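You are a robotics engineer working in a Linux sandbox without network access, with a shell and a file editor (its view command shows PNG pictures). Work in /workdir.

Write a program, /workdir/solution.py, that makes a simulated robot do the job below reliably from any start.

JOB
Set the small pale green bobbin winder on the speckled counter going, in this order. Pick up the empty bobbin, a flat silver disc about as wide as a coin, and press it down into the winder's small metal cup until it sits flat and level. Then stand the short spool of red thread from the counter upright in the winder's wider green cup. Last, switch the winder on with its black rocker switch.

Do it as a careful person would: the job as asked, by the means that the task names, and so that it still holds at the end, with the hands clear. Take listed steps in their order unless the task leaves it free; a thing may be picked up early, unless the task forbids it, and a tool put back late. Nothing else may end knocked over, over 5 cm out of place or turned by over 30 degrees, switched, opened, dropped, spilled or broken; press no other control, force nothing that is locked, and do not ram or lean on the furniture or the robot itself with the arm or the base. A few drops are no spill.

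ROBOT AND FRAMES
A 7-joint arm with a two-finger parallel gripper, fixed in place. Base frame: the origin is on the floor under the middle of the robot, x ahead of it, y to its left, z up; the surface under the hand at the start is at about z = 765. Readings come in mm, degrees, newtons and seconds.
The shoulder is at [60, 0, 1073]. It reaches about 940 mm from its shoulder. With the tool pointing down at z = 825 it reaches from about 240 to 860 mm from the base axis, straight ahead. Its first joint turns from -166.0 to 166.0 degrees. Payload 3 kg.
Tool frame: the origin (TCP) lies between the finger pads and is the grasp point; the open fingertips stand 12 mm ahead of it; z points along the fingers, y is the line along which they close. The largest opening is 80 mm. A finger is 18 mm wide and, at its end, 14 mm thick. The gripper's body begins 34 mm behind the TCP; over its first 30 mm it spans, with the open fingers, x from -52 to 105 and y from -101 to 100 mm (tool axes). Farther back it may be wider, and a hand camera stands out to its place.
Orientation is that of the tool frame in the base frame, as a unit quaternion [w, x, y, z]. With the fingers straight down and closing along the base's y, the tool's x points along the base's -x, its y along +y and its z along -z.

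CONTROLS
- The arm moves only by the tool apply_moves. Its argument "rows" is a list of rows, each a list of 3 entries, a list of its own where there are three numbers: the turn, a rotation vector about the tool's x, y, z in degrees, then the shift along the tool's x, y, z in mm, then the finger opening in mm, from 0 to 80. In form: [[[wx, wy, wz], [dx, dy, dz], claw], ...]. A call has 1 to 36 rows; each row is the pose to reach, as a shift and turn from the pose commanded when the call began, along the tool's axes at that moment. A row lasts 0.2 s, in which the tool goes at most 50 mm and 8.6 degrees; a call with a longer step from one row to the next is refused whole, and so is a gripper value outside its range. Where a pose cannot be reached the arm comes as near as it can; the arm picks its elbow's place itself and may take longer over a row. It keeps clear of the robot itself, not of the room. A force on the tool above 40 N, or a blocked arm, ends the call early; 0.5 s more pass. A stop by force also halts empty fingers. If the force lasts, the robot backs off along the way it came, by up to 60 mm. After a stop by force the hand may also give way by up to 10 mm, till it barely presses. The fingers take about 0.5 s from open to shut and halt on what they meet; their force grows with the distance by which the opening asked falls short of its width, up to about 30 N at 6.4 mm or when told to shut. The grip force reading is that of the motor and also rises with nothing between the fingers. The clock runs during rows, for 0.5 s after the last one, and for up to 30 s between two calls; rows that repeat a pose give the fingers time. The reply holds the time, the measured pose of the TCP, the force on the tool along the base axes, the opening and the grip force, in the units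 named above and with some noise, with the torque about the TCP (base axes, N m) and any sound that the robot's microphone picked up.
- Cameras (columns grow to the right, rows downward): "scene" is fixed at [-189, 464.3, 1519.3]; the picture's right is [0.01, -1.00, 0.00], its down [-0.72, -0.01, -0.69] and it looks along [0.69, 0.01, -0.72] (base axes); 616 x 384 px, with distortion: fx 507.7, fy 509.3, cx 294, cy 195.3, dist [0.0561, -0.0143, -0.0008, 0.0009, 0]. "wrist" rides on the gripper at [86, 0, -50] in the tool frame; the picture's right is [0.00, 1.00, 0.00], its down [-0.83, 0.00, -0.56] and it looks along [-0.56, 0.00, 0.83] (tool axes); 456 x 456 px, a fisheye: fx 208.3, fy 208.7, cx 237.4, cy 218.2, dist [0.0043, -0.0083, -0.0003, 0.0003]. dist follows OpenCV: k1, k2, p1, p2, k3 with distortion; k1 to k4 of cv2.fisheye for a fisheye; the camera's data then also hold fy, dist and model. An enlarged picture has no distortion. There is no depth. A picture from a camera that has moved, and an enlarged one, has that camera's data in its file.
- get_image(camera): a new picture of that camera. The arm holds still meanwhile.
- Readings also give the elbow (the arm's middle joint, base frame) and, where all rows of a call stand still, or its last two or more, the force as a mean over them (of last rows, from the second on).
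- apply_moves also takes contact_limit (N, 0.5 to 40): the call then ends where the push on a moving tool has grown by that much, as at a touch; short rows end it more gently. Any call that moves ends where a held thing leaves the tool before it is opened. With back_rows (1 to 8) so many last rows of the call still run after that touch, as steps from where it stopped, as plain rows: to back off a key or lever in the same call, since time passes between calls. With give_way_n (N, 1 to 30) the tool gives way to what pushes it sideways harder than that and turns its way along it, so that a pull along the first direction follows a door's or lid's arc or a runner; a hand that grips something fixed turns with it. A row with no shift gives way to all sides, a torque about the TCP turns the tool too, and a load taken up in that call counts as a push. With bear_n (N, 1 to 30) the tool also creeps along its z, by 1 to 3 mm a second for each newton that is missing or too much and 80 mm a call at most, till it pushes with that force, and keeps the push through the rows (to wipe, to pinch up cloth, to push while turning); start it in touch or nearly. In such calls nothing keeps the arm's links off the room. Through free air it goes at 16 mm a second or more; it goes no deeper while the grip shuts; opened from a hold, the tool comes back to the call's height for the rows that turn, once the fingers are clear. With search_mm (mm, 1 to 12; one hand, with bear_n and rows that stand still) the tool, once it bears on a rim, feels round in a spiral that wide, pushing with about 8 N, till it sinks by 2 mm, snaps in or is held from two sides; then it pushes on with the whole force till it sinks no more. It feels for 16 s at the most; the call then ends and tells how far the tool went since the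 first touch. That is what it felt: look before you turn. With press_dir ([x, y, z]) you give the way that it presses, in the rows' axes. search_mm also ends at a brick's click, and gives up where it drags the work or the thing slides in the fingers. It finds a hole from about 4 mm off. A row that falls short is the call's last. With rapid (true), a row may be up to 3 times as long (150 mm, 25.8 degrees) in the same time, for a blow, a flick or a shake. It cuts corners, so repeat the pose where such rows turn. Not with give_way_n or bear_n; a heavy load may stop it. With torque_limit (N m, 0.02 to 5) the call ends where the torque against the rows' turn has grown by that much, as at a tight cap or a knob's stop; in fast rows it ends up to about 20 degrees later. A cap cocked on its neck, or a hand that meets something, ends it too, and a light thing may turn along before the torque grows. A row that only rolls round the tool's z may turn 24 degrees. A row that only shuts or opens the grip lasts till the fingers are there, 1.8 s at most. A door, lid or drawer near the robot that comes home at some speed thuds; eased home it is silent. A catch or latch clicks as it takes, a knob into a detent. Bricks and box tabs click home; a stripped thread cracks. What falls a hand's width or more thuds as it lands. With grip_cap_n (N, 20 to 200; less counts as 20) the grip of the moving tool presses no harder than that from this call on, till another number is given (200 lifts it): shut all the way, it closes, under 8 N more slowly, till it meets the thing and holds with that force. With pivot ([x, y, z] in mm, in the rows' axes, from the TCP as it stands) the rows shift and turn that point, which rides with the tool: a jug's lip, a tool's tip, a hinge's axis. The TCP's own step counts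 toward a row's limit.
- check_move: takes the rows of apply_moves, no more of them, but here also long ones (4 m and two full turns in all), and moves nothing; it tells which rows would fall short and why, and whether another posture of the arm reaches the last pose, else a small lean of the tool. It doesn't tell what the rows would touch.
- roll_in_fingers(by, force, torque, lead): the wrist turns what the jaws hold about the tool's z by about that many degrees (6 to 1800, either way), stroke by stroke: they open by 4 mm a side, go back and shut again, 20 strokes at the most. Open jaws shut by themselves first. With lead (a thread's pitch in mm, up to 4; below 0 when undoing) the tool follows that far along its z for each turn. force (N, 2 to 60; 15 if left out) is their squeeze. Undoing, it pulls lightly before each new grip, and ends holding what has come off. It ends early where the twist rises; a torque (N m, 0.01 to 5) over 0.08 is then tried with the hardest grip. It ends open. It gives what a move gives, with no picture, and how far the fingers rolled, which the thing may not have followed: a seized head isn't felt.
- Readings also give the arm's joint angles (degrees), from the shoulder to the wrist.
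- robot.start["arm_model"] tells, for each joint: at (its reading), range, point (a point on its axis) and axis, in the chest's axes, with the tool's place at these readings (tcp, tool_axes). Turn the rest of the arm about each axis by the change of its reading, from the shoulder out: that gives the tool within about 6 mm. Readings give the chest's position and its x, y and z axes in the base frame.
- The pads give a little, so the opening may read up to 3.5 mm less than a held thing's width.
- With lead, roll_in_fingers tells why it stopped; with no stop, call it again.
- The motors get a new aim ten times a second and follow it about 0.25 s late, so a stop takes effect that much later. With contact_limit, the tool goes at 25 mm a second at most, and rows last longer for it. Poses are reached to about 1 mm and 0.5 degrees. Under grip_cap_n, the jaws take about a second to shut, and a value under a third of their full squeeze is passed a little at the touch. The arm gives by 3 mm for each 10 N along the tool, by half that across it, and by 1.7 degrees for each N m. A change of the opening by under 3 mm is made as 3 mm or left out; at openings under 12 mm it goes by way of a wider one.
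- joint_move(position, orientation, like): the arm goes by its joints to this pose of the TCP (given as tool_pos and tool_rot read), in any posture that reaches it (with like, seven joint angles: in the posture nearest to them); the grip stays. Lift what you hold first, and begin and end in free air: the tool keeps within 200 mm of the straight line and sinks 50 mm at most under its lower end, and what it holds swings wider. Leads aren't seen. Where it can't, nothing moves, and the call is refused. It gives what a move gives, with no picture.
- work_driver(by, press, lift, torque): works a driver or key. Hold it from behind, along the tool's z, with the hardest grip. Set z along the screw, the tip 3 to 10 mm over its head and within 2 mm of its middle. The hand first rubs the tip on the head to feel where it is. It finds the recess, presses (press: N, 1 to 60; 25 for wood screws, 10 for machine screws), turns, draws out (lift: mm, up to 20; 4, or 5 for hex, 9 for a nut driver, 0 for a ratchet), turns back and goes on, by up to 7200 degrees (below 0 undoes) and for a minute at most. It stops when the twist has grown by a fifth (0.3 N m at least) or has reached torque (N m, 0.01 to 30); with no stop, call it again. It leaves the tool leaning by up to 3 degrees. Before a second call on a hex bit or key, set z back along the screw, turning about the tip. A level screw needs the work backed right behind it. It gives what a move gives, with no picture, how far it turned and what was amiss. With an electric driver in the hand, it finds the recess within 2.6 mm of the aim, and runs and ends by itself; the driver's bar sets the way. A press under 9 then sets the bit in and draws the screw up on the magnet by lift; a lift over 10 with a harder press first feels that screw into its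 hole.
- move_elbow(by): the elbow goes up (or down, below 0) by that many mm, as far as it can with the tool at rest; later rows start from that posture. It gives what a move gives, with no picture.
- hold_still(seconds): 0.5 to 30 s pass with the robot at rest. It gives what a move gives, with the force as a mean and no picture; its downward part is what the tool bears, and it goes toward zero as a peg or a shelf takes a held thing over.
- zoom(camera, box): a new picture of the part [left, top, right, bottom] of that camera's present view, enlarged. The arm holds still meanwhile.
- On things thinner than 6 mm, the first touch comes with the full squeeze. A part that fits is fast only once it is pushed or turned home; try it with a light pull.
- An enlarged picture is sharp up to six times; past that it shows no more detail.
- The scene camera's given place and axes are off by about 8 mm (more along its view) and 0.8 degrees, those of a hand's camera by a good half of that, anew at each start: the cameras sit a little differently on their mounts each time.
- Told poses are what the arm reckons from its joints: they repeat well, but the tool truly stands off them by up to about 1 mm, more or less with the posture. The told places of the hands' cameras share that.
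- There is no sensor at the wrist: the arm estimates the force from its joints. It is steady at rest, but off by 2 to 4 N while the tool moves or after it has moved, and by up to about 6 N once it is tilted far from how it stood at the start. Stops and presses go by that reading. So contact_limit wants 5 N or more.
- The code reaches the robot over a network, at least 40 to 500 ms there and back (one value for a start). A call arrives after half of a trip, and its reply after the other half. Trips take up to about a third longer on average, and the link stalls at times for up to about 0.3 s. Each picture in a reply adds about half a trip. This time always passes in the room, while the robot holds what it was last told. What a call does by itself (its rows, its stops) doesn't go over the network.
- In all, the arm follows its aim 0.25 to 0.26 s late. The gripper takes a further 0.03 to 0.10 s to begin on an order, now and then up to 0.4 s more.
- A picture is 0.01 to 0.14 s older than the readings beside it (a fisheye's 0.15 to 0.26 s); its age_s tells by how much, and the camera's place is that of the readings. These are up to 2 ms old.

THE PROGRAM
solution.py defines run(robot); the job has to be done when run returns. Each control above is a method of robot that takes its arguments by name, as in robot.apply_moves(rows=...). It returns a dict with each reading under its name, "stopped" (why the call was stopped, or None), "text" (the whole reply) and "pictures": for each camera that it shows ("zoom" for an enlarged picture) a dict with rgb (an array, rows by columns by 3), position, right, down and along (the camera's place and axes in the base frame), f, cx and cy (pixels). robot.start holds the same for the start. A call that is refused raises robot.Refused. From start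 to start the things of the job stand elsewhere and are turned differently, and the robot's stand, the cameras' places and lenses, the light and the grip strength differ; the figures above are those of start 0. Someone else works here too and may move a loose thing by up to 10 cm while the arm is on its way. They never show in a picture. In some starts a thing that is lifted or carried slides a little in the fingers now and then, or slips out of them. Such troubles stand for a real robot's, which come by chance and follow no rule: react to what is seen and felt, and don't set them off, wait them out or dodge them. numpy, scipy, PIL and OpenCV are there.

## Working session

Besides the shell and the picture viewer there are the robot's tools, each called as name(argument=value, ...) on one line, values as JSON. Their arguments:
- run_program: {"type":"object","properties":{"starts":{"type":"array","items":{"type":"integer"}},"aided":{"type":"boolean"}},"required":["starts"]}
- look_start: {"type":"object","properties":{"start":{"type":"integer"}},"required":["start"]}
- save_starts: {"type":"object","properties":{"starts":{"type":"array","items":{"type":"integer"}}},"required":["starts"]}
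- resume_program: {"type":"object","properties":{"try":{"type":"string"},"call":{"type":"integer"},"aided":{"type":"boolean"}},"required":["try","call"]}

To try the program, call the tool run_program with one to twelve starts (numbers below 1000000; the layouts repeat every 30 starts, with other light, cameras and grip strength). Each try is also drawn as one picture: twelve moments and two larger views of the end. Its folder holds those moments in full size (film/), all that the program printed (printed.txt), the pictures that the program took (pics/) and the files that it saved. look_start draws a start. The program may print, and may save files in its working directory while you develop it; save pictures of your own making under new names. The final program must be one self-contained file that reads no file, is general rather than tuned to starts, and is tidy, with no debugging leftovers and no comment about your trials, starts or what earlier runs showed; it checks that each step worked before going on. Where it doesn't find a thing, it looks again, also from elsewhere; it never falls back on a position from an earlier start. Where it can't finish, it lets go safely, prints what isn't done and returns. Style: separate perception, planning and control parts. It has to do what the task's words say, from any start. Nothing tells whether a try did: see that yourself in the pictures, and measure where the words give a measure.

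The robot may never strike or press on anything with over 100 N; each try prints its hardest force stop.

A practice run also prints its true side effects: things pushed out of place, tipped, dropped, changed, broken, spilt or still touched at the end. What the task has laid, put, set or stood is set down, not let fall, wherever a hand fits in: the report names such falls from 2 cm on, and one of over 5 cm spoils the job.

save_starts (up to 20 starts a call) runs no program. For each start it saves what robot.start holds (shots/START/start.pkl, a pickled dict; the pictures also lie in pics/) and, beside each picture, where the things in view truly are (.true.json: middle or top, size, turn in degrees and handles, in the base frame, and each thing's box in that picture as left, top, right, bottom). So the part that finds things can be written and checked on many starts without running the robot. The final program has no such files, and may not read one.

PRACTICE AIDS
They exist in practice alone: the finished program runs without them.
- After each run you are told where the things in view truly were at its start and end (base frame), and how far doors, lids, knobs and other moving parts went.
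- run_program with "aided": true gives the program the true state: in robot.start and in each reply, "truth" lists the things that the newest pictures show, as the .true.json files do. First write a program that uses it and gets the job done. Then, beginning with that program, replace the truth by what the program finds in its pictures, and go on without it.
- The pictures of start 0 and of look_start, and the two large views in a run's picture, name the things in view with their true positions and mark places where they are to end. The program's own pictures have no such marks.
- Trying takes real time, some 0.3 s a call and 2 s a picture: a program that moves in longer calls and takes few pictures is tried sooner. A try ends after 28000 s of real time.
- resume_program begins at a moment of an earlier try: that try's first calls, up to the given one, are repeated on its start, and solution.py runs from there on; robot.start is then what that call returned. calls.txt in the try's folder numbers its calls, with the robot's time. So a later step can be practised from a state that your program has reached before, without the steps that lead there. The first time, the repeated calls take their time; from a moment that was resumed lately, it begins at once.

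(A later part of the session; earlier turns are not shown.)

```bash
cd /workdir && ls && wc -l src/* && cat build.sh && cat src/p0_head.py src/p1_geometry.py src/p1b_things.py
```

```text
build.sh
dev
m0.png
m1.png
m2.png
m3.png
m4.png
old
pics
runs
shots
solution.py
src
start0
tab.py
tab2.py
v.png
   19 src/p0_head.py
  100 src/p1_geometry.py
   76 src/p1b_things.py
   89 src/p2a_view.py
  131 src/p2b_find.py
  212 src/p2c_spool.py
  136 src/p2d_eyes.py
  186 src/p3_planning.py
  227 src/p3b_planner.py
  101 src/p4_control.py
  283 src/p5_task.py
 1560 total
#!/bin/sh
cd /workdir; cat src/p*.py > solution.py; [ "$1" = final ] || cat dev/trace.py "$@" >> solution.py; python -c "import ast;ast.parse(open('solution.py').read())" && wc -l solution.py
"""Load the bobbin winder and switch it on: bobbin into the metal cup, red spool into the green cup, rocker to "I".

Parts: geometry, perception (pictures -> places), planning (places -> hand poses and routes),
control (poses -> robot calls) and the job itself.  Lengths are in mm, angles in degrees.
"""
import heapq
import itertools
from dataclasses import dataclass, replace
from functools import cached_property

import cv2
import numpy as np
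from scipy.optimize import least_squares, minimize
from scipy.spatial.transform import Rotation

UP = np.array([0.0, 0.0, 1.0])
COUNTER_Z = 765.0
FINGERTIP = 12.0


# ======================================================================================================
# Geometry
# ======================================================================================================

def unit(v):
    return v / np.linalg.norm(v, axis=-1, keepdims=True)


def wrap(angle):
    return (angle + 180.0) % 360.0 - 180.0


def heading(v):
    return float(np.degrees(np.arctan2(v[1], v[0])))


def level(yaw):
    """The horizontal unit vector with that heading."""
    return np.array([np.cos(np.radians(yaw)), np.sin(np.radians(yaw)), 0.0])


def turn(rotvec):
    return cv2.Rodrigues(np.radians(np.asarray(rotvec, float)))[0]


def at_height(p, z):
    return np.array([p[0], p[1], z], float)


def apart(p, q):
    """Horizontal distance."""
    return float(np.hypot(p[0] - q[0], p[1] - q[1]))


class Frame:
    """An upright frame whose origin lies on the counter."""

    def __init__(self, origin, yaw=0.0):
        self.origin, self.yaw, self.axes = at_height(origin, COUNTER_Z), yaw, turn(UP * yaw)

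    def to_base(self, local):
        return self.origin + np.asarray(local, float) @ self.axes.T

    def to_local(self, points):
        return (points - self.origin) @ self.axes


@dataclass(frozen=True, eq=False)
class Pose:
    """A hand pose with the fingers closing horizontally.

    yaw is the heading of the tool's x (the camera's side), not wrapped, so that it follows the last joint.
    pitch leans the fingers from straight down; above zero it lifts the camera's side.
    """
    p: np.ndarray
    yaw: float
    pitch: float = 0.0

    @property
    def axes(self):
        x = level(self.yaw)
        return np.column_stack([x, np.cross(-UP, x), -UP]) @ turn([0.0, self.pitch, 0.0])

    def shifted(self, by):
        return replace(self, p=self.p + by)

    def towards(self, other, part):
        return Pose(self.p + part * (other.p - self.p), self.yaw + part * (other.yaw - self.yaw),
                    self.pitch + part * (other.pitch - self.pitch))

    def steps_to(self, other, shift, angle):
        """Poses from here (left out) to the other pose, at most that shift and angle apart."""
        swing = np.hypot(other.yaw - self.yaw, other.pitch - self.pitch)
        count = max(1, int(np.ceil(max(np.linalg.norm(other.p - self.p) / shift, swing / angle))))
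        return [self.towards(other, k / count) for k in range(1, count + 1)]


def steps_through(poses, shift, angle):
    return [step for a, b in zip(poses, poses[1:]) for step in a.steps_to(b, shift, angle)]



def circles(centres, axes, rings, count):
    """Points on rings, given as (height along the axis, radius), round each centre: (..., ring, point, 3)."""
    across = unit(np.cross(axes, (0.81, 0.53, -0.25)))
    angles = np.linspace(0, 2 * np.pi, count, endpoint=False)
    local = np.array([np.column_stack([r * np.cos(angles), r * np.sin(angles), np.full(count, z)]) for z, r in rings])
    frames = np.stack([across, np.cross(axes, across), axes], axis=-2)
    return centres[..., None, None, :] + local @ frames[..., None, :, :]


def lattice(*ticks):
    """All combinations of the ticks, one in each row."""
    return np.stack(np.meshgrid(*ticks, indexing="ij"), axis=-1).reshape(-1, len(ticks)).astype(float)


def around(reach, step):
    count = int(round(reach / step))
    return np.arange(-count, count + 1) * step


# ======================================================================================================
# The things of the job
# ======================================================================================================

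@dataclass(frozen=True, eq=False)
class Cup:
    """A holder on the winder, in the winder's frame (x to its right, y to its back, z from the counter)."""
    x: float
    y: float
    floor: float
    rim: float
    inner: float
    outer: float

    def at(self, z):
        return np.array([self.x, self.y, z])


@dataclass(frozen=True, eq=False)
class Kind:
    """A round thing: its size, the cup it belongs in, and how much of its foot the fingertips leave free."""
    name: str
    radius: float
    height: float
    cup: Cup = None
    free_foot: float = 0.0

    @property
    def safe_lean(self):
        """From this lean it still settles on its foot when it is let go."""
        return float(np.degrees(np.arctan2(2 * self.radius, self.height))) - 10.0


@dataclass(frozen=True, eq=False)
class Thing:
    """A round thing somewhere; its axis runs from its foot to its top."""
    kind: Kind
    centre: np.ndarray
    axis: np.ndarray

    @property
    def foot(self):
        return self.centre - self.axis * self.kind.height / 2

    @property
    def tilt(self):
        return float(np.degrees(np.arccos(np.clip(self.axis[2], -1, 1))))

    @property
    def lowest(self):
        return float(self.surface()[:, 2].min())

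    def lean(self, yaw):
        """How far its foot is swung toward that heading, in the sense of a hand's pitch."""
        return float(np.degrees(np.arctan2(-self.axis @ level(yaw), self.axis[2])))

    def surface(self):
        half, radius = self.kind.height / 2, self.kind.radius
        return circles(self.centre, self.axis, [(z, radius) for z in (-half, 0, half)], 12).reshape(-1, 3)

    def seen_from(self, pose):
        return replace(self, centre=(self.centre - pose.p) @ pose.axes, axis=self.axis @ pose.axes)

    def carried_by(self, pose):
        return replace(self, centre=pose.p + pose.axes @ self.centre, axis=pose.axes @ self.axis)


METAL_CUP = Cup(38.0, 5.0, floor=46.0, rim=50.0, inner=12.5, outer=14.0)
GREEN_CUP = Cup(-35.0, 10.0, floor=43.0, rim=58.0, inner=16.0, outer=19.0)
BOBBIN = Kind("bobbin", 10.3, 11.7, METAL_CUP, free_foot=5.2)
SPOOL = Kind("red spool", 14.0, 42.0, GREEN_CUP, free_foot=16.6)
TEAL_SPOOL = Kind("teal spool", 14.0, 42.0)
WINDER_HALF, WINDER_TOP = np.array([65.0, 45.0]), 43.0
ROCKER_ON_END, LAMP = np.array([0.0, -33.0, 52.0]), np.array([40.0, -45.0, 24.0])
```

```bash
cd /workdir && cat src/p2a_view.py src/p2b_find.py
```

```text
# ======================================================================================================
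# Perception: cameras
# ======================================================================================================

class View:
    """One picture with its camera's geometry.

    mount corrects the camera's given place: three shifts and three turns in its own axes. cast is its tint of grey.
    """

    def __init__(self, picture, mount=(0.0,) * 6, cast=(0.0, 0.0)):
        axes = Rotation.from_matrix(np.column_stack([picture[k] for k in ("right", "down", "along")])).as_matrix()
        self.rgb, self.cast = picture["rgb"], cast
        self.eye, self.axes = picture["position"] + axes @ mount[:3], axes @ turn(mount[3:])
        self.focal = np.array([picture["f"], picture.get("fy", picture["f"])])
        self.middle = np.array([picture["cx"], picture["cy"]])
        self.size = np.array(self.rgb.shape[1::-1])
        self.fisheye = picture.get("model") == "fisheye"
        self.lens = np.asarray(picture.get("dist", (0.0, 0.0)))[:4 if self.fisheye else 2]

    def stretch(self, radius):
        return np.polyval([*self.lens[::-1], 1.0], radius ** 2)

    def project(self, points):
        local = (points - self.eye) @ self.axes
        off = np.hypot(local[..., 0], local[..., 1]) + 1e-9
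        radius = np.arctan2(off, local[..., 2])
        if not self.fisheye:
            radius = np.tan(np.minimum(radius, 1.05))
        return local[..., :2] * (radius * self.stretch(radius) / off)[..., None] * self.focal + self.middle

    def rays(self, pixels):
        flat = (np.asarray(pixels, float) - self.middle) / self.focal
        radius = seen = np.linalg.norm(flat, axis=-1, keepdims=True) + 1e-9
        for _ in range(4):
            radius = seen / self.stretch(radius)
        angle = radius if self.fisheye else np.arctan(radius)
        return np.concatenate([flat * np.sin(angle) / seen, np.cos(angle)], axis=-1) @ self.axes.T

    def on_level(self, pixels, z):
        rays = self.rays(pixels)
        return self.eye + rays * ((z - self.eye[2]) / np.minimum(rays[..., 2:], -1e-3))

    def scale(self, point):
        """Pixels for each mm at that point."""
        return self.focal[0] / np.linalg.norm(point - self.eye)

    def shows(self, points, border=0.0):
        pixels = self.project(points)
        inside = np.all((pixels >= border) & (pixels <= self.size - 1 - border), axis=-1)
        return inside & (np.linalg.norm(pixels - self.middle, axis=-1) < 222 - border) if self.fisheye else inside

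    def sample(self, image, points):
        """The values of an image that matches this picture, where the points appear."""
        pixels = self.project(points).astype(np.float32)
        rows = pixels.reshape(-1, pixels.shape[-2], 2)
        values = np.concatenate([cv2.remap(image, rows[k:k + 30000], None, cv2.INTER_LINEAR)
                                 for k in range(0, len(rows), 30000)])
        return values.reshape(pixels.shape[:-1] + image.shape[2:])

    @cached_property
    def tint(self):
        """Red and blue against green on a log scale, with the camera's cast taken out."""
        logs = np.log(cv2.GaussianBlur(self.rgb.astype(np.float32), (0, 0), 0.7) + 4.0)
        return logs[..., ::2] - logs[..., 1:2] - np.float32(self.cast)

    def grey(self):
        """The tint of the picture's grey and white things."""
        brightest = self.rgb.max(axis=2)
        return np.median(self.tint[(brightest > 60) & (brightest < 245) & (abs(self.tint).max(axis=2) < 0.25)], axis=0)

    def likeness(self, colour):
        """From 0 to 1, how much each pixel has the colour, given as (tint, tolerance of the hue)."""
        tint, tolerance = np.float32(colour[0]), colour[1]
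        along, across = self.tint @ tint / (tint @ tint), self.tint @ (tint[::-1] * (1, -1)) / (tint @ tint)
        pure = np.clip(3.0 - 2.0 * abs(across) / (tolerance * np.maximum(along, 0.3)), 0, 1)
        return (np.clip((along - 0.3) / 0.3, 0, 1) * pure * (self.rgb.max(axis=2) > 22)).astype(np.float32)

    def blobs(self, colour, z):
        """Patches of the colour as (middle, area in mm2), as if they lay level at that height; the largest first."""
        count, _, stats, middles = cv2.connectedComponentsWithStats(np.uint8(self.likeness(colour) > 0.5))
        found = []
        for pixels, middle in zip(stats[1:, cv2.CC_STAT_AREA], middles[1:]):
            if pixels >= 4 and self.rays(middle)[2] < -0.25:
                point, right, down = self.on_level(middle + np.array([(0, 0), (1, 0), (0, 1)]), z)
                found.append((point, pixels * abs(np.cross(right - point, down - point)[2])))
        return sorted(found, key=lambda blob: -blob[1])


# ======================================================================================================
# Perception: things
# ======================================================================================================

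PALE_GREEN, RED, TEAL = ((-0.10, -0.22), 0.4), ((0.62, -0.05), 0.3), ((-0.55, 0.02), 0.15)
PINK, ORANGE = ((0.44, 0.14), 0.2), ((0.45, -0.42), 0.3)


def climb(score, start, steps):
    """The parameters near the start with the highest score, and that score."""
    start, steps = np.asarray(start, float), np.asarray(steps, float)
    result = minimize(lambda x: -score(start + x * steps), np.zeros(len(start)), method="Nelder-Mead",
                      options={"initial_simplex": np.eye(len(start) + 1, len(start), -1), "xatol": 0.02, "fatol": 1e-3})
    return start + result.x * steps, -float(result.fun)


def find_winder(view):
    """The winder's frame and a score (a good one is over 1.3), by its green outline, its rocker and its metal cup."""
    green = cv2.GaussianBlur(view.likeness(PALE_GREEN), (0, 0), 1.0)
    sides = np.linspace(-0.8, 0.8, 5)
    edge = np.vstack([lattice(sides, (-1, 1)), lattice((-1, 1), sides)])
    outlines = [np.column_stack([edge * (WINDER_HALF + grow), np.full(20, z)]) for grow in (-7, 5) for z in (12, 38)]
    marks = [lattice((-4, 4), np.linspace(-34, -16, 5), (52,)), circles(METAL_CUP.at(49), UP, [(0, 9)], 10)[0]]
    model = np.vstack(outlines + marks)

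    def score(places):
        cos, sin = np.cos(np.radians(places[:, 2:])), np.sin(np.radians(places[:, 2:]))
        x, y, z = model.T
        points = np.stack([places[:, :1] + cos * x - sin * y, places[:, 1:2] + sin * x + cos * y,
                           COUNTER_Z + z + 0 * cos], axis=-1)
        seen = view.sample(green, points).reshape(-1, 5, 20)
        inside, outside = seen[:, :2].min(axis=1).mean(axis=1), seen[:, 2:4].min(axis=1).mean(axis=1)
        return (inside - outside) * (2.0 - seen[:, 4].mean(axis=1))

    best = (None, 0.0)
    for middle, _ in [blob for blob in view.blobs(PALE_GREEN, COUNTER_Z + 32) if 3000 < blob[1] < 45000][:4]:
        places = lattice(middle[0] + around(28, 4), middle[1] + around(28, 4), heading(middle) - 90 + around(78, 6))
        place, value = climb(lambda place: score(place[None])[0], places[score(places).argmax()], (3, 3, 4))
        best = max(best, (Frame(place, place[2]), value), key=lambda found: found[1])
    return best


class Edges:
    """Scores how well circles in space lie on the sharp edges of a picture, whatever their contrast."""

    def __init__(self, view, blur=1.4):
        logs = np.log(view.rgb.astype(np.float32) + 12.0)
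        crisp = cv2.GaussianBlur(logs, (0, 0), blur) - cv2.GaussianBlur(logs, (0, 0), 2 * blur)
        gx, gy = cv2.Sobel(crisp, -1, 1, 0), cv2.Sobel(crisp, -1, 0, 1)
        xx, yy, xy = (gx * gx).sum(axis=2), (gy * gy).sum(axis=2), (gx * gy).sum(axis=2)
        floor = 4.0 * np.median((xx + yy)[view.rgb.max(axis=2) > 15]) + 1e-6
        self.view, self.field = view, np.dstack([yy - xx, -2 * xy]) / (xx + yy + floor)[..., None]

    def fit(self, centres, axes, rings, count=40):
        """For each centre and axis, the sum over the rings of the share that runs along an edge.

        The first ring is the rim of a solid disc: what it hides of lower rings doesn't count.
        """
        scores, eye, (top, radius) = [], self.view.eye, rings[0]
        lower = np.array([z < top for z, _ in rings])
        for k in range(0, len(centres), 4000):
            centre, axis = centres[k:k + 4000], axes if axes.ndim == 1 else axes[k:k + 4000]
            points = circles(centre, axis, rings, count)
            pixels = self.view.project(points).astype(np.float32)
            tx, ty = np.moveaxis(np.roll(pixels, 1, axis=2) - np.roll(pixels, -1, axis=2), -1, 0)
            field = cv2.remap(self.field, pixels.reshape(len(pixels), -1, 2), None, cv2.INTER_LINEAR).reshape(pixels.shape)
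            along = (field[..., 0] * (tx * tx - ty * ty) + field[..., 1] * 2 * tx * ty) / (tx * tx + ty * ty + 1e-9)
            disc, rays, normal = (centre + top * axis - eye)[:, None, None], points[:, lower] - eye, axis[..., None, None, :]
            crossing = rays * (disc * normal).sum(axis=3, keepdims=True) / (rays * normal).sum(axis=3, keepdims=True)
            along[:, lower] *= np.linalg.norm(crossing - disc, axis=3) > radius + 0.5
            scores.append(along.mean(axis=2).sum(axis=1))
        return np.concatenate(scores)


def find_level(view, rings, near, reach):
    """The place at the height of near, within reach of it, where level rings fit best, and its score."""
    step = max(1.5 / view.scale(near), reach / 40)
    places = near + lattice(around(reach, step), around(reach, step), (0,))
    rough = places[Edges(view, max(1.4, 0.9 * step * view.scale(near))).fit(places, UP, rings).argmax()]
    edges = Edges(view)
    places = rough + lattice(around(step, step / 4), around(step, step / 4), (0,))
    rough = places[edges.fit(places, UP, rings).argmax()]
    place, score = climb(lambda xy: edges.fit(at_height(xy, near[2])[None], UP, rings, 80)[0], rough[:2], (0.3, 0.3))
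    return at_height(place, near[2]), score


def calibrate(pictures, bench):
    """The correction of the hand camera's mount that makes the counter's speckles agree between the pictures."""
    xs, ys, half = np.arange(-170.0, 190.0), np.arange(-410.0, 150.0), 16
    grid = bench.to_base(lattice(xs, ys, (0,))).reshape(len(xs), len(ys), 3)
    beside_winder = (abs(xs)[:, None] > 80) | (abs(ys) > 70)

    def speckles(view):
        logs = np.log(view.sample(view.rgb, grid).mean(axis=2, dtype=np.float32) + 5.0)
        usable = view.shows(grid, 15) & (view.project(grid)[..., 1] < view.middle[1] + 47) & beside_winder
        usable &= unit(view.eye - grid)[..., 2] > 0.6
        return (cv2.GaussianBlur(logs, (0, 0), 1.2) - cv2.GaussianBlur(logs, (0, 0), 5),
                cv2.erode(np.uint8(usable), np.ones((2 * half + 3,) * 2), borderValue=0))

    def matches(views, reach):
        maps, wide, found = [speckles(view) for view in views], half + reach, []
        spots = lattice(range(wide, len(xs) - wide, 22), range(wide, len(ys) - wide, 22)).astype(int)
        for a, b in itertools.combinations(range(len(views)), 2):
            for i, j in spots[(maps[a][1] & maps[b][1])[tuple(spots.T)] > 0]:
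                likeness = cv2.matchTemplate(maps[b][0][i - wide:i + wide + 1, j - wide:j + wide + 1],
                                             maps[a][0][i - half:i + half + 1, j - half:j + half + 1], cv2.TM_CCOEFF_NORMED)
                peak = np.array(np.unravel_index(likeness.argmax(), likeness.shape))
                if likeness.max() > 0.8 and 0 < peak.min() and peak.max() < 2 * reach:
                    top = likeness[peak[0] - 1:peak[0] + 2, peak[1] - 1:peak[1] + 2]
                    twist = (top[2, 2] + top[0, 0] - top[0, 2] - top[2, 0]) / 4
                    bend = [[top[0, 1] + top[2, 1] - 2 * top[1, 1], twist], [twist, top[1, 0] + top[1, 2] - 2 * top[1, 1]]]
                    shift = peak - reach - np.linalg.solve(bend, [(top[2, 1] - top[0, 1]) / 2, (top[1, 2] - top[1, 0]) / 2])
                    found.append((a, *views[a].project(grid[i, j]),
                                  b, *views[b].project(grid[i, j] + bench.axes[:, :2] @ shift)))
        return np.reshape(found, (-1, 2, 3))

    def mismatch(mount, pairs):
        points = np.zeros(pairs.shape)
        for k, picture in enumerate(pictures):
            mine = pairs[..., 0] == k
            points[mine] = View(picture, mount).on_level(pairs[mine, 1:], COUNTER_Z)
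        return np.r_[(points[:, 0, :2] - points[:, 1, :2]).ravel(), 0.01 * mount]

    mount = np.zeros(6)
    for reach in (22, 3):
        pairs = matches([View(picture, mount) for picture in pictures], reach)
        result = least_squares(mismatch, mount, loss="soft_l1", f_scale=0.3, args=(pairs,))
        mount = result.x
    return mount if len(pairs) >= 30 and np.median(abs(result.fun)) < 0.6 else None
```

```bash
cd /workdir && cat src/p2c_spool.py src/p2d_eyes.py
```

```text
class Thread:
    """Scores how well a spool in space explains the coloured thread and label that a picture shows near a place."""
    THREAD, FLANGE, LABEL, HOLE = 12.4, 4.4, 6.75, 2.8

    def __init__(self, view, near, colour=RED):
        window = np.zeros(view.rgb.shape[:2], np.float32)
        cv2.circle(window, tuple(int(x) for x in view.project(near)), int(48 * view.scale(near)), 1.0, -1)
        self.view, self.seen = view, view.likeness(colour) * window
        self.total = float(self.seen.sum())

    def middle(self, z):
        """Where the coloured patch is, if it lies at that height."""
        moments = cv2.moments(self.seen)
        return self.view.on_level(np.array([moments["m10"], moments["m01"]]) / moments["m00"], z)

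    def overlap(self, centre, axis):
        half, inner = SPOOL.height / 2, SPOOL.height / 2 - self.FLANGE
        ahead = (self.view.eye - centre) @ axis
        end = np.sign(ahead)
        rings = [(-inner, self.THREAD), (inner, self.THREAD), (end * inner, SPOOL.radius - 0.3),
                 (end * half, SPOOL.radius - 0.3), (half, self.LABEL), (half, self.HOLE)]
        pixels = np.int32(16 * self.view.project(circles(centre, axis, rings, 24)).clip(-2000, 2000))
        layers = [(pixels[:2], 1, True), (pixels[2:4], 0, abs(ahead) > inner),
                  (pixels[4], 1, ahead > half), (pixels[5], 0, ahead > half)]
        drawn = np.zeros(self.seen.shape, np.uint8)
        for outline, value, visible in layers:
            if visible:
                cv2.fillConvexPoly(drawn, cv2.convexHull(outline.reshape(-1, 2)), value, shift=4)
        area = cv2.countNonZero(drawn)
        both = cv2.mean(self.seen, drawn)[0] * area
        return both / (area + self.total - both + 1e-6)

    def best(self, place, starts, steps):
        """Fits the parameters that place() turns into a centre and an axis. Returns these and the overlap."""
        def score(x):
            return 10 * self.overlap(*place(x))
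        starts = sorted(starts, key=lambda x: -score(np.array(x, float)))[:6]
        x, _ = max((climb(score, start, steps) for start in starts), key=lambda found: found[1])
        x, value = climb(score, x, np.array(steps) / 2)
        return (*place(x), value / 10)


def standing_spool(view, near, kind, colour):
    """A spool standing on the counter near the place, with its overlap."""
    thread, z = Thread(view, near, colour), COUNTER_Z + kind.height / 2
    if thread.total < 8:
        return None, 0.0
    starts = [thread.middle(z + up)[:2] for up in (0, 10, 20)]
    centre, axis, overlap = thread.best(lambda x: (at_height(x, z), UP), starts, (2, 2))
    return Thing(kind, centre, axis), overlap


def resting_spool(view, near, former_axis):
    """The red spool near the place, in whatever way it rests, or None.

    Only the label tells its ends apart. Where no end shows, it is taken to point as it formerly did.
    """
    standing, overlap = standing_spool(view, near, SPOOL, RED)
    if standing is None:
        return None
    thread, z, headings = Thread(view, near), COUNTER_Z + SPOOL.radius - 0.4, range(0, 360, 30)
    fits = [(standing.centre, UP, overlap),
            thread.best(lambda x: (at_height(x, standing.centre[2]), -UP), [standing.centre[:2]], (2, 2))]
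    if max(fit[2] for fit in fits) < 0.86:
        fits.append(thread.best(lambda x: (at_height(x, z), level(x[2])), [(*thread.middle(z)[:2], h) for h in headings],
                                (2, 2, 8)))
    if max(fit[2] for fit in fits) < 0.86:
        ray, side = unit(thread.middle(z) - view.eye), view.axes[:, 0]

        def anywhere(x):
            return (thread.middle(COUNTER_Z + x[2]) + side * x[0] + np.cross(ray, side) * x[1],
                    turn(level(x[3] + 90) * x[4]) @ UP)
        starts = lattice((0,), (-6, 0, 6), (20, 45, 70), headings, (5, 45, 90, 135, 175))
        centre, axis, overlap = thread.best(anywhere, starts, (2, 2, 6, 12, 12))
        fits.append((centre, axis, overlap - 0.04))
    centre, axis, overlap = max(fits, key=lambda fit: fit[2])
    if axis @ former_axis < 0 and thread.overlap(centre, -axis) > thread.overlap(centre, axis) - 0.006:
        axis = -axis
    return Thing(SPOOL, centre, axis) if overlap > 0.66 and 5 < centre[2] - COUNTER_Z < 100 else None


def spool_in_cup(view, top):
    """The spool standing with its top near that place, told by its top flange and label; or None."""
    place, score = find_level(view, ((0, SPOOL.radius - 0.25), (0, Thread.LABEL), (0, Thread.HOLE)), top, 6)
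    return Thing(SPOOL, place - UP * SPOOL.height / 2, UP) if score > 1.7 else None


FLANGES = ((5.6, 10.15), (-5.0, 10.15))


def is_silver(view, centre, axis=UP):
    """Whether the face of a bobbin there is free of the colours of a spool's label and of the winder."""
    face = circles(centre, axis, [(5.6, radius) for radius in (2, 4, 6, 8)], 12)
    return (np.mean(abs(view.sample(view.tint, face)[..., 0]) > 0.36) < 0.15
            and view.sample(view.likeness(PALE_GREEN), face).mean() < 0.6)


def peaks(centres, scores, least):
    """Up to five (score, centre) that reach that score and lie a bobbin's width apart."""
    found, scores = [], scores.copy()
    while len(found) < 5 and scores.max(initial=0.0) > least:
        found.append((scores.max(), centres[scores.argmax()]))
        scores[np.linalg.norm(centres - found[-1][1], axis=1) < 22] = 0.0
    return found


def round_spots(view, centres):
    """Those of the centres that look most like a bobbin lying flat, as (score, centre)."""
    return [spot for spot in peaks(centres, Edges(view).fit(centres, UP, FLANGES, 28), 0.55) if is_silver(view, spot[1])]


def sharp_spots(view, centres):
    """Those of the centres with a small, colourless cluster of edges sharper than the counter's, as (score, centre)."""
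    logs = np.log(view.rgb.mean(axis=2, dtype=np.float32) + 12.0)
    crisp = abs(cv2.GaussianBlur(logs, (0, 0), 1.0) - cv2.GaussianBlur(logs, (0, 0), 1.8))
    sharp = np.clip(crisp / (3.0 * np.median(crisp) + 1e-4) - 1.0, 0, 1) - 3 * (abs(view.tint[..., 0]) > 0.36)
    sharp = cv2.GaussianBlur(np.float32(sharp), (0, 0), 1.5 * view.scale(centres[0]))
    rings = view.sample(sharp, circles(centres, unit(view.eye - centres), [(0, r) for r in (2, 5, 8, 17, 21)], 12))
    return peaks(centres, rings[:, :3].mean(axis=(1, 2)) - 1.5 * abs(rings[:, 3:]).mean(axis=(1, 2)), 0.2)


def sharp_rim(view, centre):
    """The share of a bobbin's upper rim there that is a sharp edge with a smooth face inside it."""
    (top, radius), offsets = FLANGES[0], np.arange(-3.0, 1.01, 0.2)
    logs = cv2.GaussianBlur(np.log(view.rgb.astype(np.float32) + 12.0), (0, 0), 1.0)
    polar = view.sample(logs, circles(centre, UP, [(top, radius + offset) for offset in offsets], 240))
    polar = polar.reshape(len(offsets), -1, 5, 3).mean(axis=2)
    steps, at = np.linalg.norm(polar[2:] - polar[:-2], axis=2), offsets[1:-1]
    return np.mean(steps[abs(at) < 0.5].max(axis=0) > 1.5 * steps[at < -0.9].max(axis=0))


def flat_bobbin(view, near, reach):
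    """The bobbin lying flat near the place and at its height, or None."""
    centre, score = find_level(view, FLANGES, near, reach)
    found = score > 0.55 and score + sharp_rim(view, centre) > 1.4 and is_silver(view, centre)
    return Thing(BOBBIN, centre, UP) if found else None


def tumbled_bobbin(view, near, reach):
    """The bobbin leaning or on its edge with a face toward the camera, or None. near lies on what bears it."""
    def place(x):
        tilt, yaw = np.radians(x[..., 2]), np.radians(x[..., 3])
        axis = np.stack([np.sin(tilt) * np.cos(yaw), np.sin(tilt) * np.sin(yaw), np.cos(tilt)], axis=-1)
        rise = BOBBIN.radius * abs(np.sin(tilt)) + BOBBIN.height / 2 * abs(np.cos(tilt))
        return near + np.stack([x[..., 0], x[..., 1], rise], axis=-1), axis

    def averted(x):
        centre, axis = place(x)
        return np.maximum(0.25 - (unit(view.eye - centre) * axis).sum(axis=-1), 0.0)

    ticks, edges = around(reach, 1.5), Edges(view)
    tries = np.vstack([lattice(ticks, ticks, (tilt,), range(0, 360, step))
                       for tilt, step in ((22, 45), (45, 24), (68, 15), (90, 6))])
    tries = tries[averted(tries) == 0]
    rough = Edges(view, max(1.4, view.scale(near))).fit(*place(tries), FLANGES, 28)
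    fits = [climb(lambda x: edges.fit(*place(x[None]), FLANGES, 80)[0] - 5 * averted(x), start, (0.5, 0.5, 4, 4))
            for start in tries[np.argsort(-rough)[:6]]]
    x, score = max(fits, key=lambda fit: fit[1])
    global LAST; LAST = score
    return Thing(BOBBIN, *place(x)) if score > 0.95 and is_silver(view, *place(x)) else None


def held_thing(view, pose, expected):
    """A thing between the fingers, which may have slid and swung from where it is expected; None if it isn't seen."""
    ray, side = unit(expected.centre - view.eye), pose.axes[:, 1]
    frame = np.array([np.cross(ray, side), side, ray])

    def place(x):
        swing = np.radians(x[..., 3:])
        return expected.centre + x[..., :3] @ frame, expected.axis * np.cos(swing) + np.cross(side, expected.axis) * np.sin(swing)

    if expected.kind is SPOOL:
        thread = Thread(view, expected.centre)
        centre, axis, score = thread.best(place, [np.zeros(4)], (1, 1, 1, 2))
        if score < 0.88:
            starts = lattice(around(21, 3), (0,), (-6, 4, 14), around(60, 10))
            centre, axis, score = max((centre, axis, score), thread.best(place, starts, (2, 1, 3, 6)), key=lambda fit: fit[2])
        return Thing(SPOOL, centre, axis) if score > 0.7 else None

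    def doubt(x):
        return 0.025 * abs(x[..., 2]) + 0.003 * abs(x[..., 3])

    tries, edges = lattice(around(9, 0.6), around(1.2, 0.6), around(6, 3), around(56, 4)), Edges(view, 2.0)
    rough, rims = Edges(view, 4.0).fit(*place(tries), FLANGES) - doubt(tries), [(z, BOBBIN.radius - 0.04) for z, _ in FLANGES]
    fits = [climb(lambda x: edges.fit(*place(x[None]), rims, 80)[0] - doubt(x), start, (0.3, 0.3, 1.5, 2))
            for start in (np.zeros(4), *tries[np.argsort(-rough)[:4]])]
    x, score = max(fits, key=lambda fit: fit[1])
    # Its size tells its distance only to about 3 mm; within that, it is taken to have slid straight down.
    sunk = x[0] * ray[2] / frame[0, 2] * np.clip(abs(x[0]) - 0.5, 0, 1) * (x[0] * frame[0, 2] < 0)
    x[2] -= np.clip(x[2] - sunk, -3.0, 3.0)
    return Thing(BOBBIN, *place(x)) if score > 0.62 else None


def find_cup(view, winder, cup, reach):
    """The middle of a cup's rim, or None."""
    rings = ((0, cup.outer),) if cup is METAL_CUP else ((0, cup.inner), (0, cup.outer))
    centre, score = find_level(view, rings, winder.to_base(cup.at(cup.rim)), reach)
    return centre if score > 0.42 * len(rings) else None


def find_landmark(view, colour, z, areas, near):
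    """Of the patches with that colour and a fitting area at that height, the one nearest to a place; or None."""
    places = [place for place, area in view.blobs(colour, COUNTER_Z + z) if areas[0] < area < areas[1]]
    return min((place for place in places if apart(place, near) < 380), key=lambda place: apart(place, near), default=None)


def lamp_is_lit(view, winder):
    grey = view.rgb.min(axis=2).astype(np.float32)
    patch = view.sample(grey, winder.to_base(LAMP + lattice(around(9, 0.5), (0,), around(7, 0.5))))
    return np.percentile(patch, 96) > 1.3 * np.median(patch)


class Eyes:
    """Takes pictures and finds the things in them."""

    def __init__(self, robot, arm):
        self.robot, self.arm, self.mount = robot, arm, np.zeros(6)
        self.first, self.first_tool = robot.start["pictures"], arm.measured
        self.casts = {camera: View(picture).grey() for camera, picture in self.first.items()}

    def view(self, picture, camera="wrist"):
        return View(picture, self.mount if camera == "wrist" else np.zeros(6), self.casts[camera])

    def picture(self, camera="wrist"):
        return self.robot.get_image(camera=camera)["pictures"][camera]

    def look(self, camera="wrist"):
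        return self.view(self.picture(camera), camera)

    def lens(self, camera):
        """The camera's geometry as it stands now."""
        picture = dict(self.first[camera])
        if camera == "wrist":
            (p0, axes0), (p, axes) = self.first_tool, self.arm.measured
            picture.update({key: axes @ axes0.T @ picture[key] for key in ("right", "down", "along")})
            picture["position"] = p + axes @ axes0.T @ (picture["position"] - p0)
        return self.view(picture, camera)

    def close_up(self, point, radius, camera="wrist"):
        """An enlarged view of the space within that radius of the point, or None if the camera doesn't see it."""
        lens = self.lens(camera)
        if not lens.shows(point, 6):
            return None
        half = np.clip(radius * lens.scale(point), lens.size[1] / 14, lens.size[1] / 3) * lens.size / lens.size[1]
        middle = np.clip(lens.project(point), half, lens.size - half)
        box = [int(round(x)) for x in (*(middle - half), *(middle + half))]
        return self.view(self.robot.zoom(camera=camera, box=box)["pictures"]["zoom"], camera)

    def rough_winder(self, camera):
        """The winder's frame to a few cm, or None."""
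        winder, score = find_winder(self.look(camera))
        view = self.close_up(winder.to_base((0, 0, 30)), 125, camera) if score > 0.5 else None
        if view is not None:
            winder, score = max((winder, score), find_winder(view), key=lambda found: found[1])
        return winder if score > 1.0 else None

    def exact_winder(self):
        """The winder's frame from its two cups, or None."""
        rough, score = find_winder(self.look())
        view = self.close_up(rough.to_base((0, 0, 50)), 78) if score > 0.9 else None
        if view is None:
            return None
        metal, green = (find_cup(view, rough, cup, 10) for cup in (METAL_CUP, GREEN_CUP))
        span = METAL_CUP.at(0) - GREEN_CUP.at(0)
        if metal is None or green is None or abs(apart(metal, green) - np.linalg.norm(span)) > 2.0:
            return None
        yaw = heading(metal - green) - heading(span)
        return Frame((metal + green - turn(UP * yaw) @ (METAL_CUP.at(0) + GREEN_CUP.at(0))) / 2, yaw)

    def cup(self, winder, cup):
        view = self.close_up(winder.to_base(cup.at(cup.rim)), 34)
        return view and find_cup(view, winder, cup, 6)

    def standing_spools(self, view, world):
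        """The spools that a wide view shows standing on the counter."""
        for kind, colour in ((SPOOL, RED), (TEAL_SPOOL, TEAL)):
            fits = [standing_spool(view, place, kind, colour) for place in self.spool_candidates(view, world, colour)]
            thing, overlap = max(fits, key=lambda fit: fit[1], default=(None, 0.0))
            if overlap > 0.55:
                yield thing

    @staticmethod
    def spool_candidates(view, world, colour=RED):
        places = []
        for place, area in view.blobs(colour, COUNTER_Z + 25):
            if 40 < area < 3500 and world.in_work_area(place) and all(apart(place, other) > 45 for other in places):
                places.append(place)
        return places[:4]

    def inspect(self, kind, near, world, reach=9):
        """A close look for the thing at a place."""
        view = self.close_up(near, 48 if kind is SPOOL else 23 + reach)
        if view is None:
            return None
        if kind is BOBBIN:
            ground, close = at_height(near, world.support(near)), np.linalg.norm(view.eye - near) < 200
            return (flat_bobbin(view, ground + UP * kind.height / 2, reach)
                    or (tumbled_bobbin(view, ground, reach) if close else None))
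        top = world.winder.to_base(kind.cup.at(kind.cup.floor + kind.height))
        former_axis = world.things[kind].axis if kind in world.things else UP
        spool = (apart(near, top) < 25 and spool_in_cup(view, top)) or resting_spool(view, near, former_axis)
        if spool and apart(spool.centre, near) > 15:
            view = self.close_up(spool.centre, 48)
            spool = view and resting_spool(view, spool.centre, former_axis)
        return spool

    def tiles(self, world, middle, reach):
        """Enlarged views that cover that reach round a place, each with the centres that a bobbin could have in it.

        The metal cup is left out: from the side, the light on its empty floor looks like a bobbin.
        """
        count = int(np.ceil(reach / max(0.32 * (self.lens("wrist").eye[2] - COUNTER_Z), 65.0)))
        ticks, half = (np.arange(count) * 2 + 1 - count) * reach / count, reach / count + 4
        for offset in lattice(ticks, ticks, (0,)):
            centres = middle + (offset + lattice(around(half, 1.1), around(half, 1.1), (0,))) @ world.winder.axes.T
            centres[:, 2] = world.support(centres) + BOBBIN.height / 2
            centres = centres[world.in_work_area(centres) & ~world.at_cup(METAL_CUP, centres)]
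            view = self.close_up(centres.mean(axis=0), half + 22) if len(centres) > 500 else None
            if view is not None:
                yield view, centres[view.shows(centres, 5 * view.scale(centres[0]))]

    def scan(self, kind, world, middle, reach):
        """Looks for the thing within that reach of a place. Returns it or None, and places worth a nearer look."""
        def best(spots):
            return [place for _, place in sorted(spots, key=lambda spot: -spot[0])[:4]]

        if kind is SPOOL:
            places = [place for place in self.spool_candidates(self.look(), world) if apart(place, middle) < reach * 1.5]
            hints = []
        else:
            tiles = [(view, centres) for view, centres in self.tiles(world, middle, reach) if len(centres)]
            places = best(spot for view, centres in tiles for spot in round_spots(view, centres))
            hints = best(spot for view, centres in tiles for spot in sharp_spots(view, centres[::3]))
        return next(filter(None, (self.inspect(kind, place, world) for place in places)), None), hints

    def load(self, expected):
        """The load as it now sits in the fingers, in the tool's frame, or None."""
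        pose = self.arm.measured_pose
        thing = expected.carried_by(pose)
        view = self.close_up(thing.centre, expected.kind.height / 2 + 22)
        thing = view and held_thing(view, pose, thing)
        return thing and thing.seen_from(pose)

    def lamp(self, winder):
        view = self.close_up(winder.to_base(LAMP), 40)
        return view is not None and lamp_is_lit(view, winder)
```

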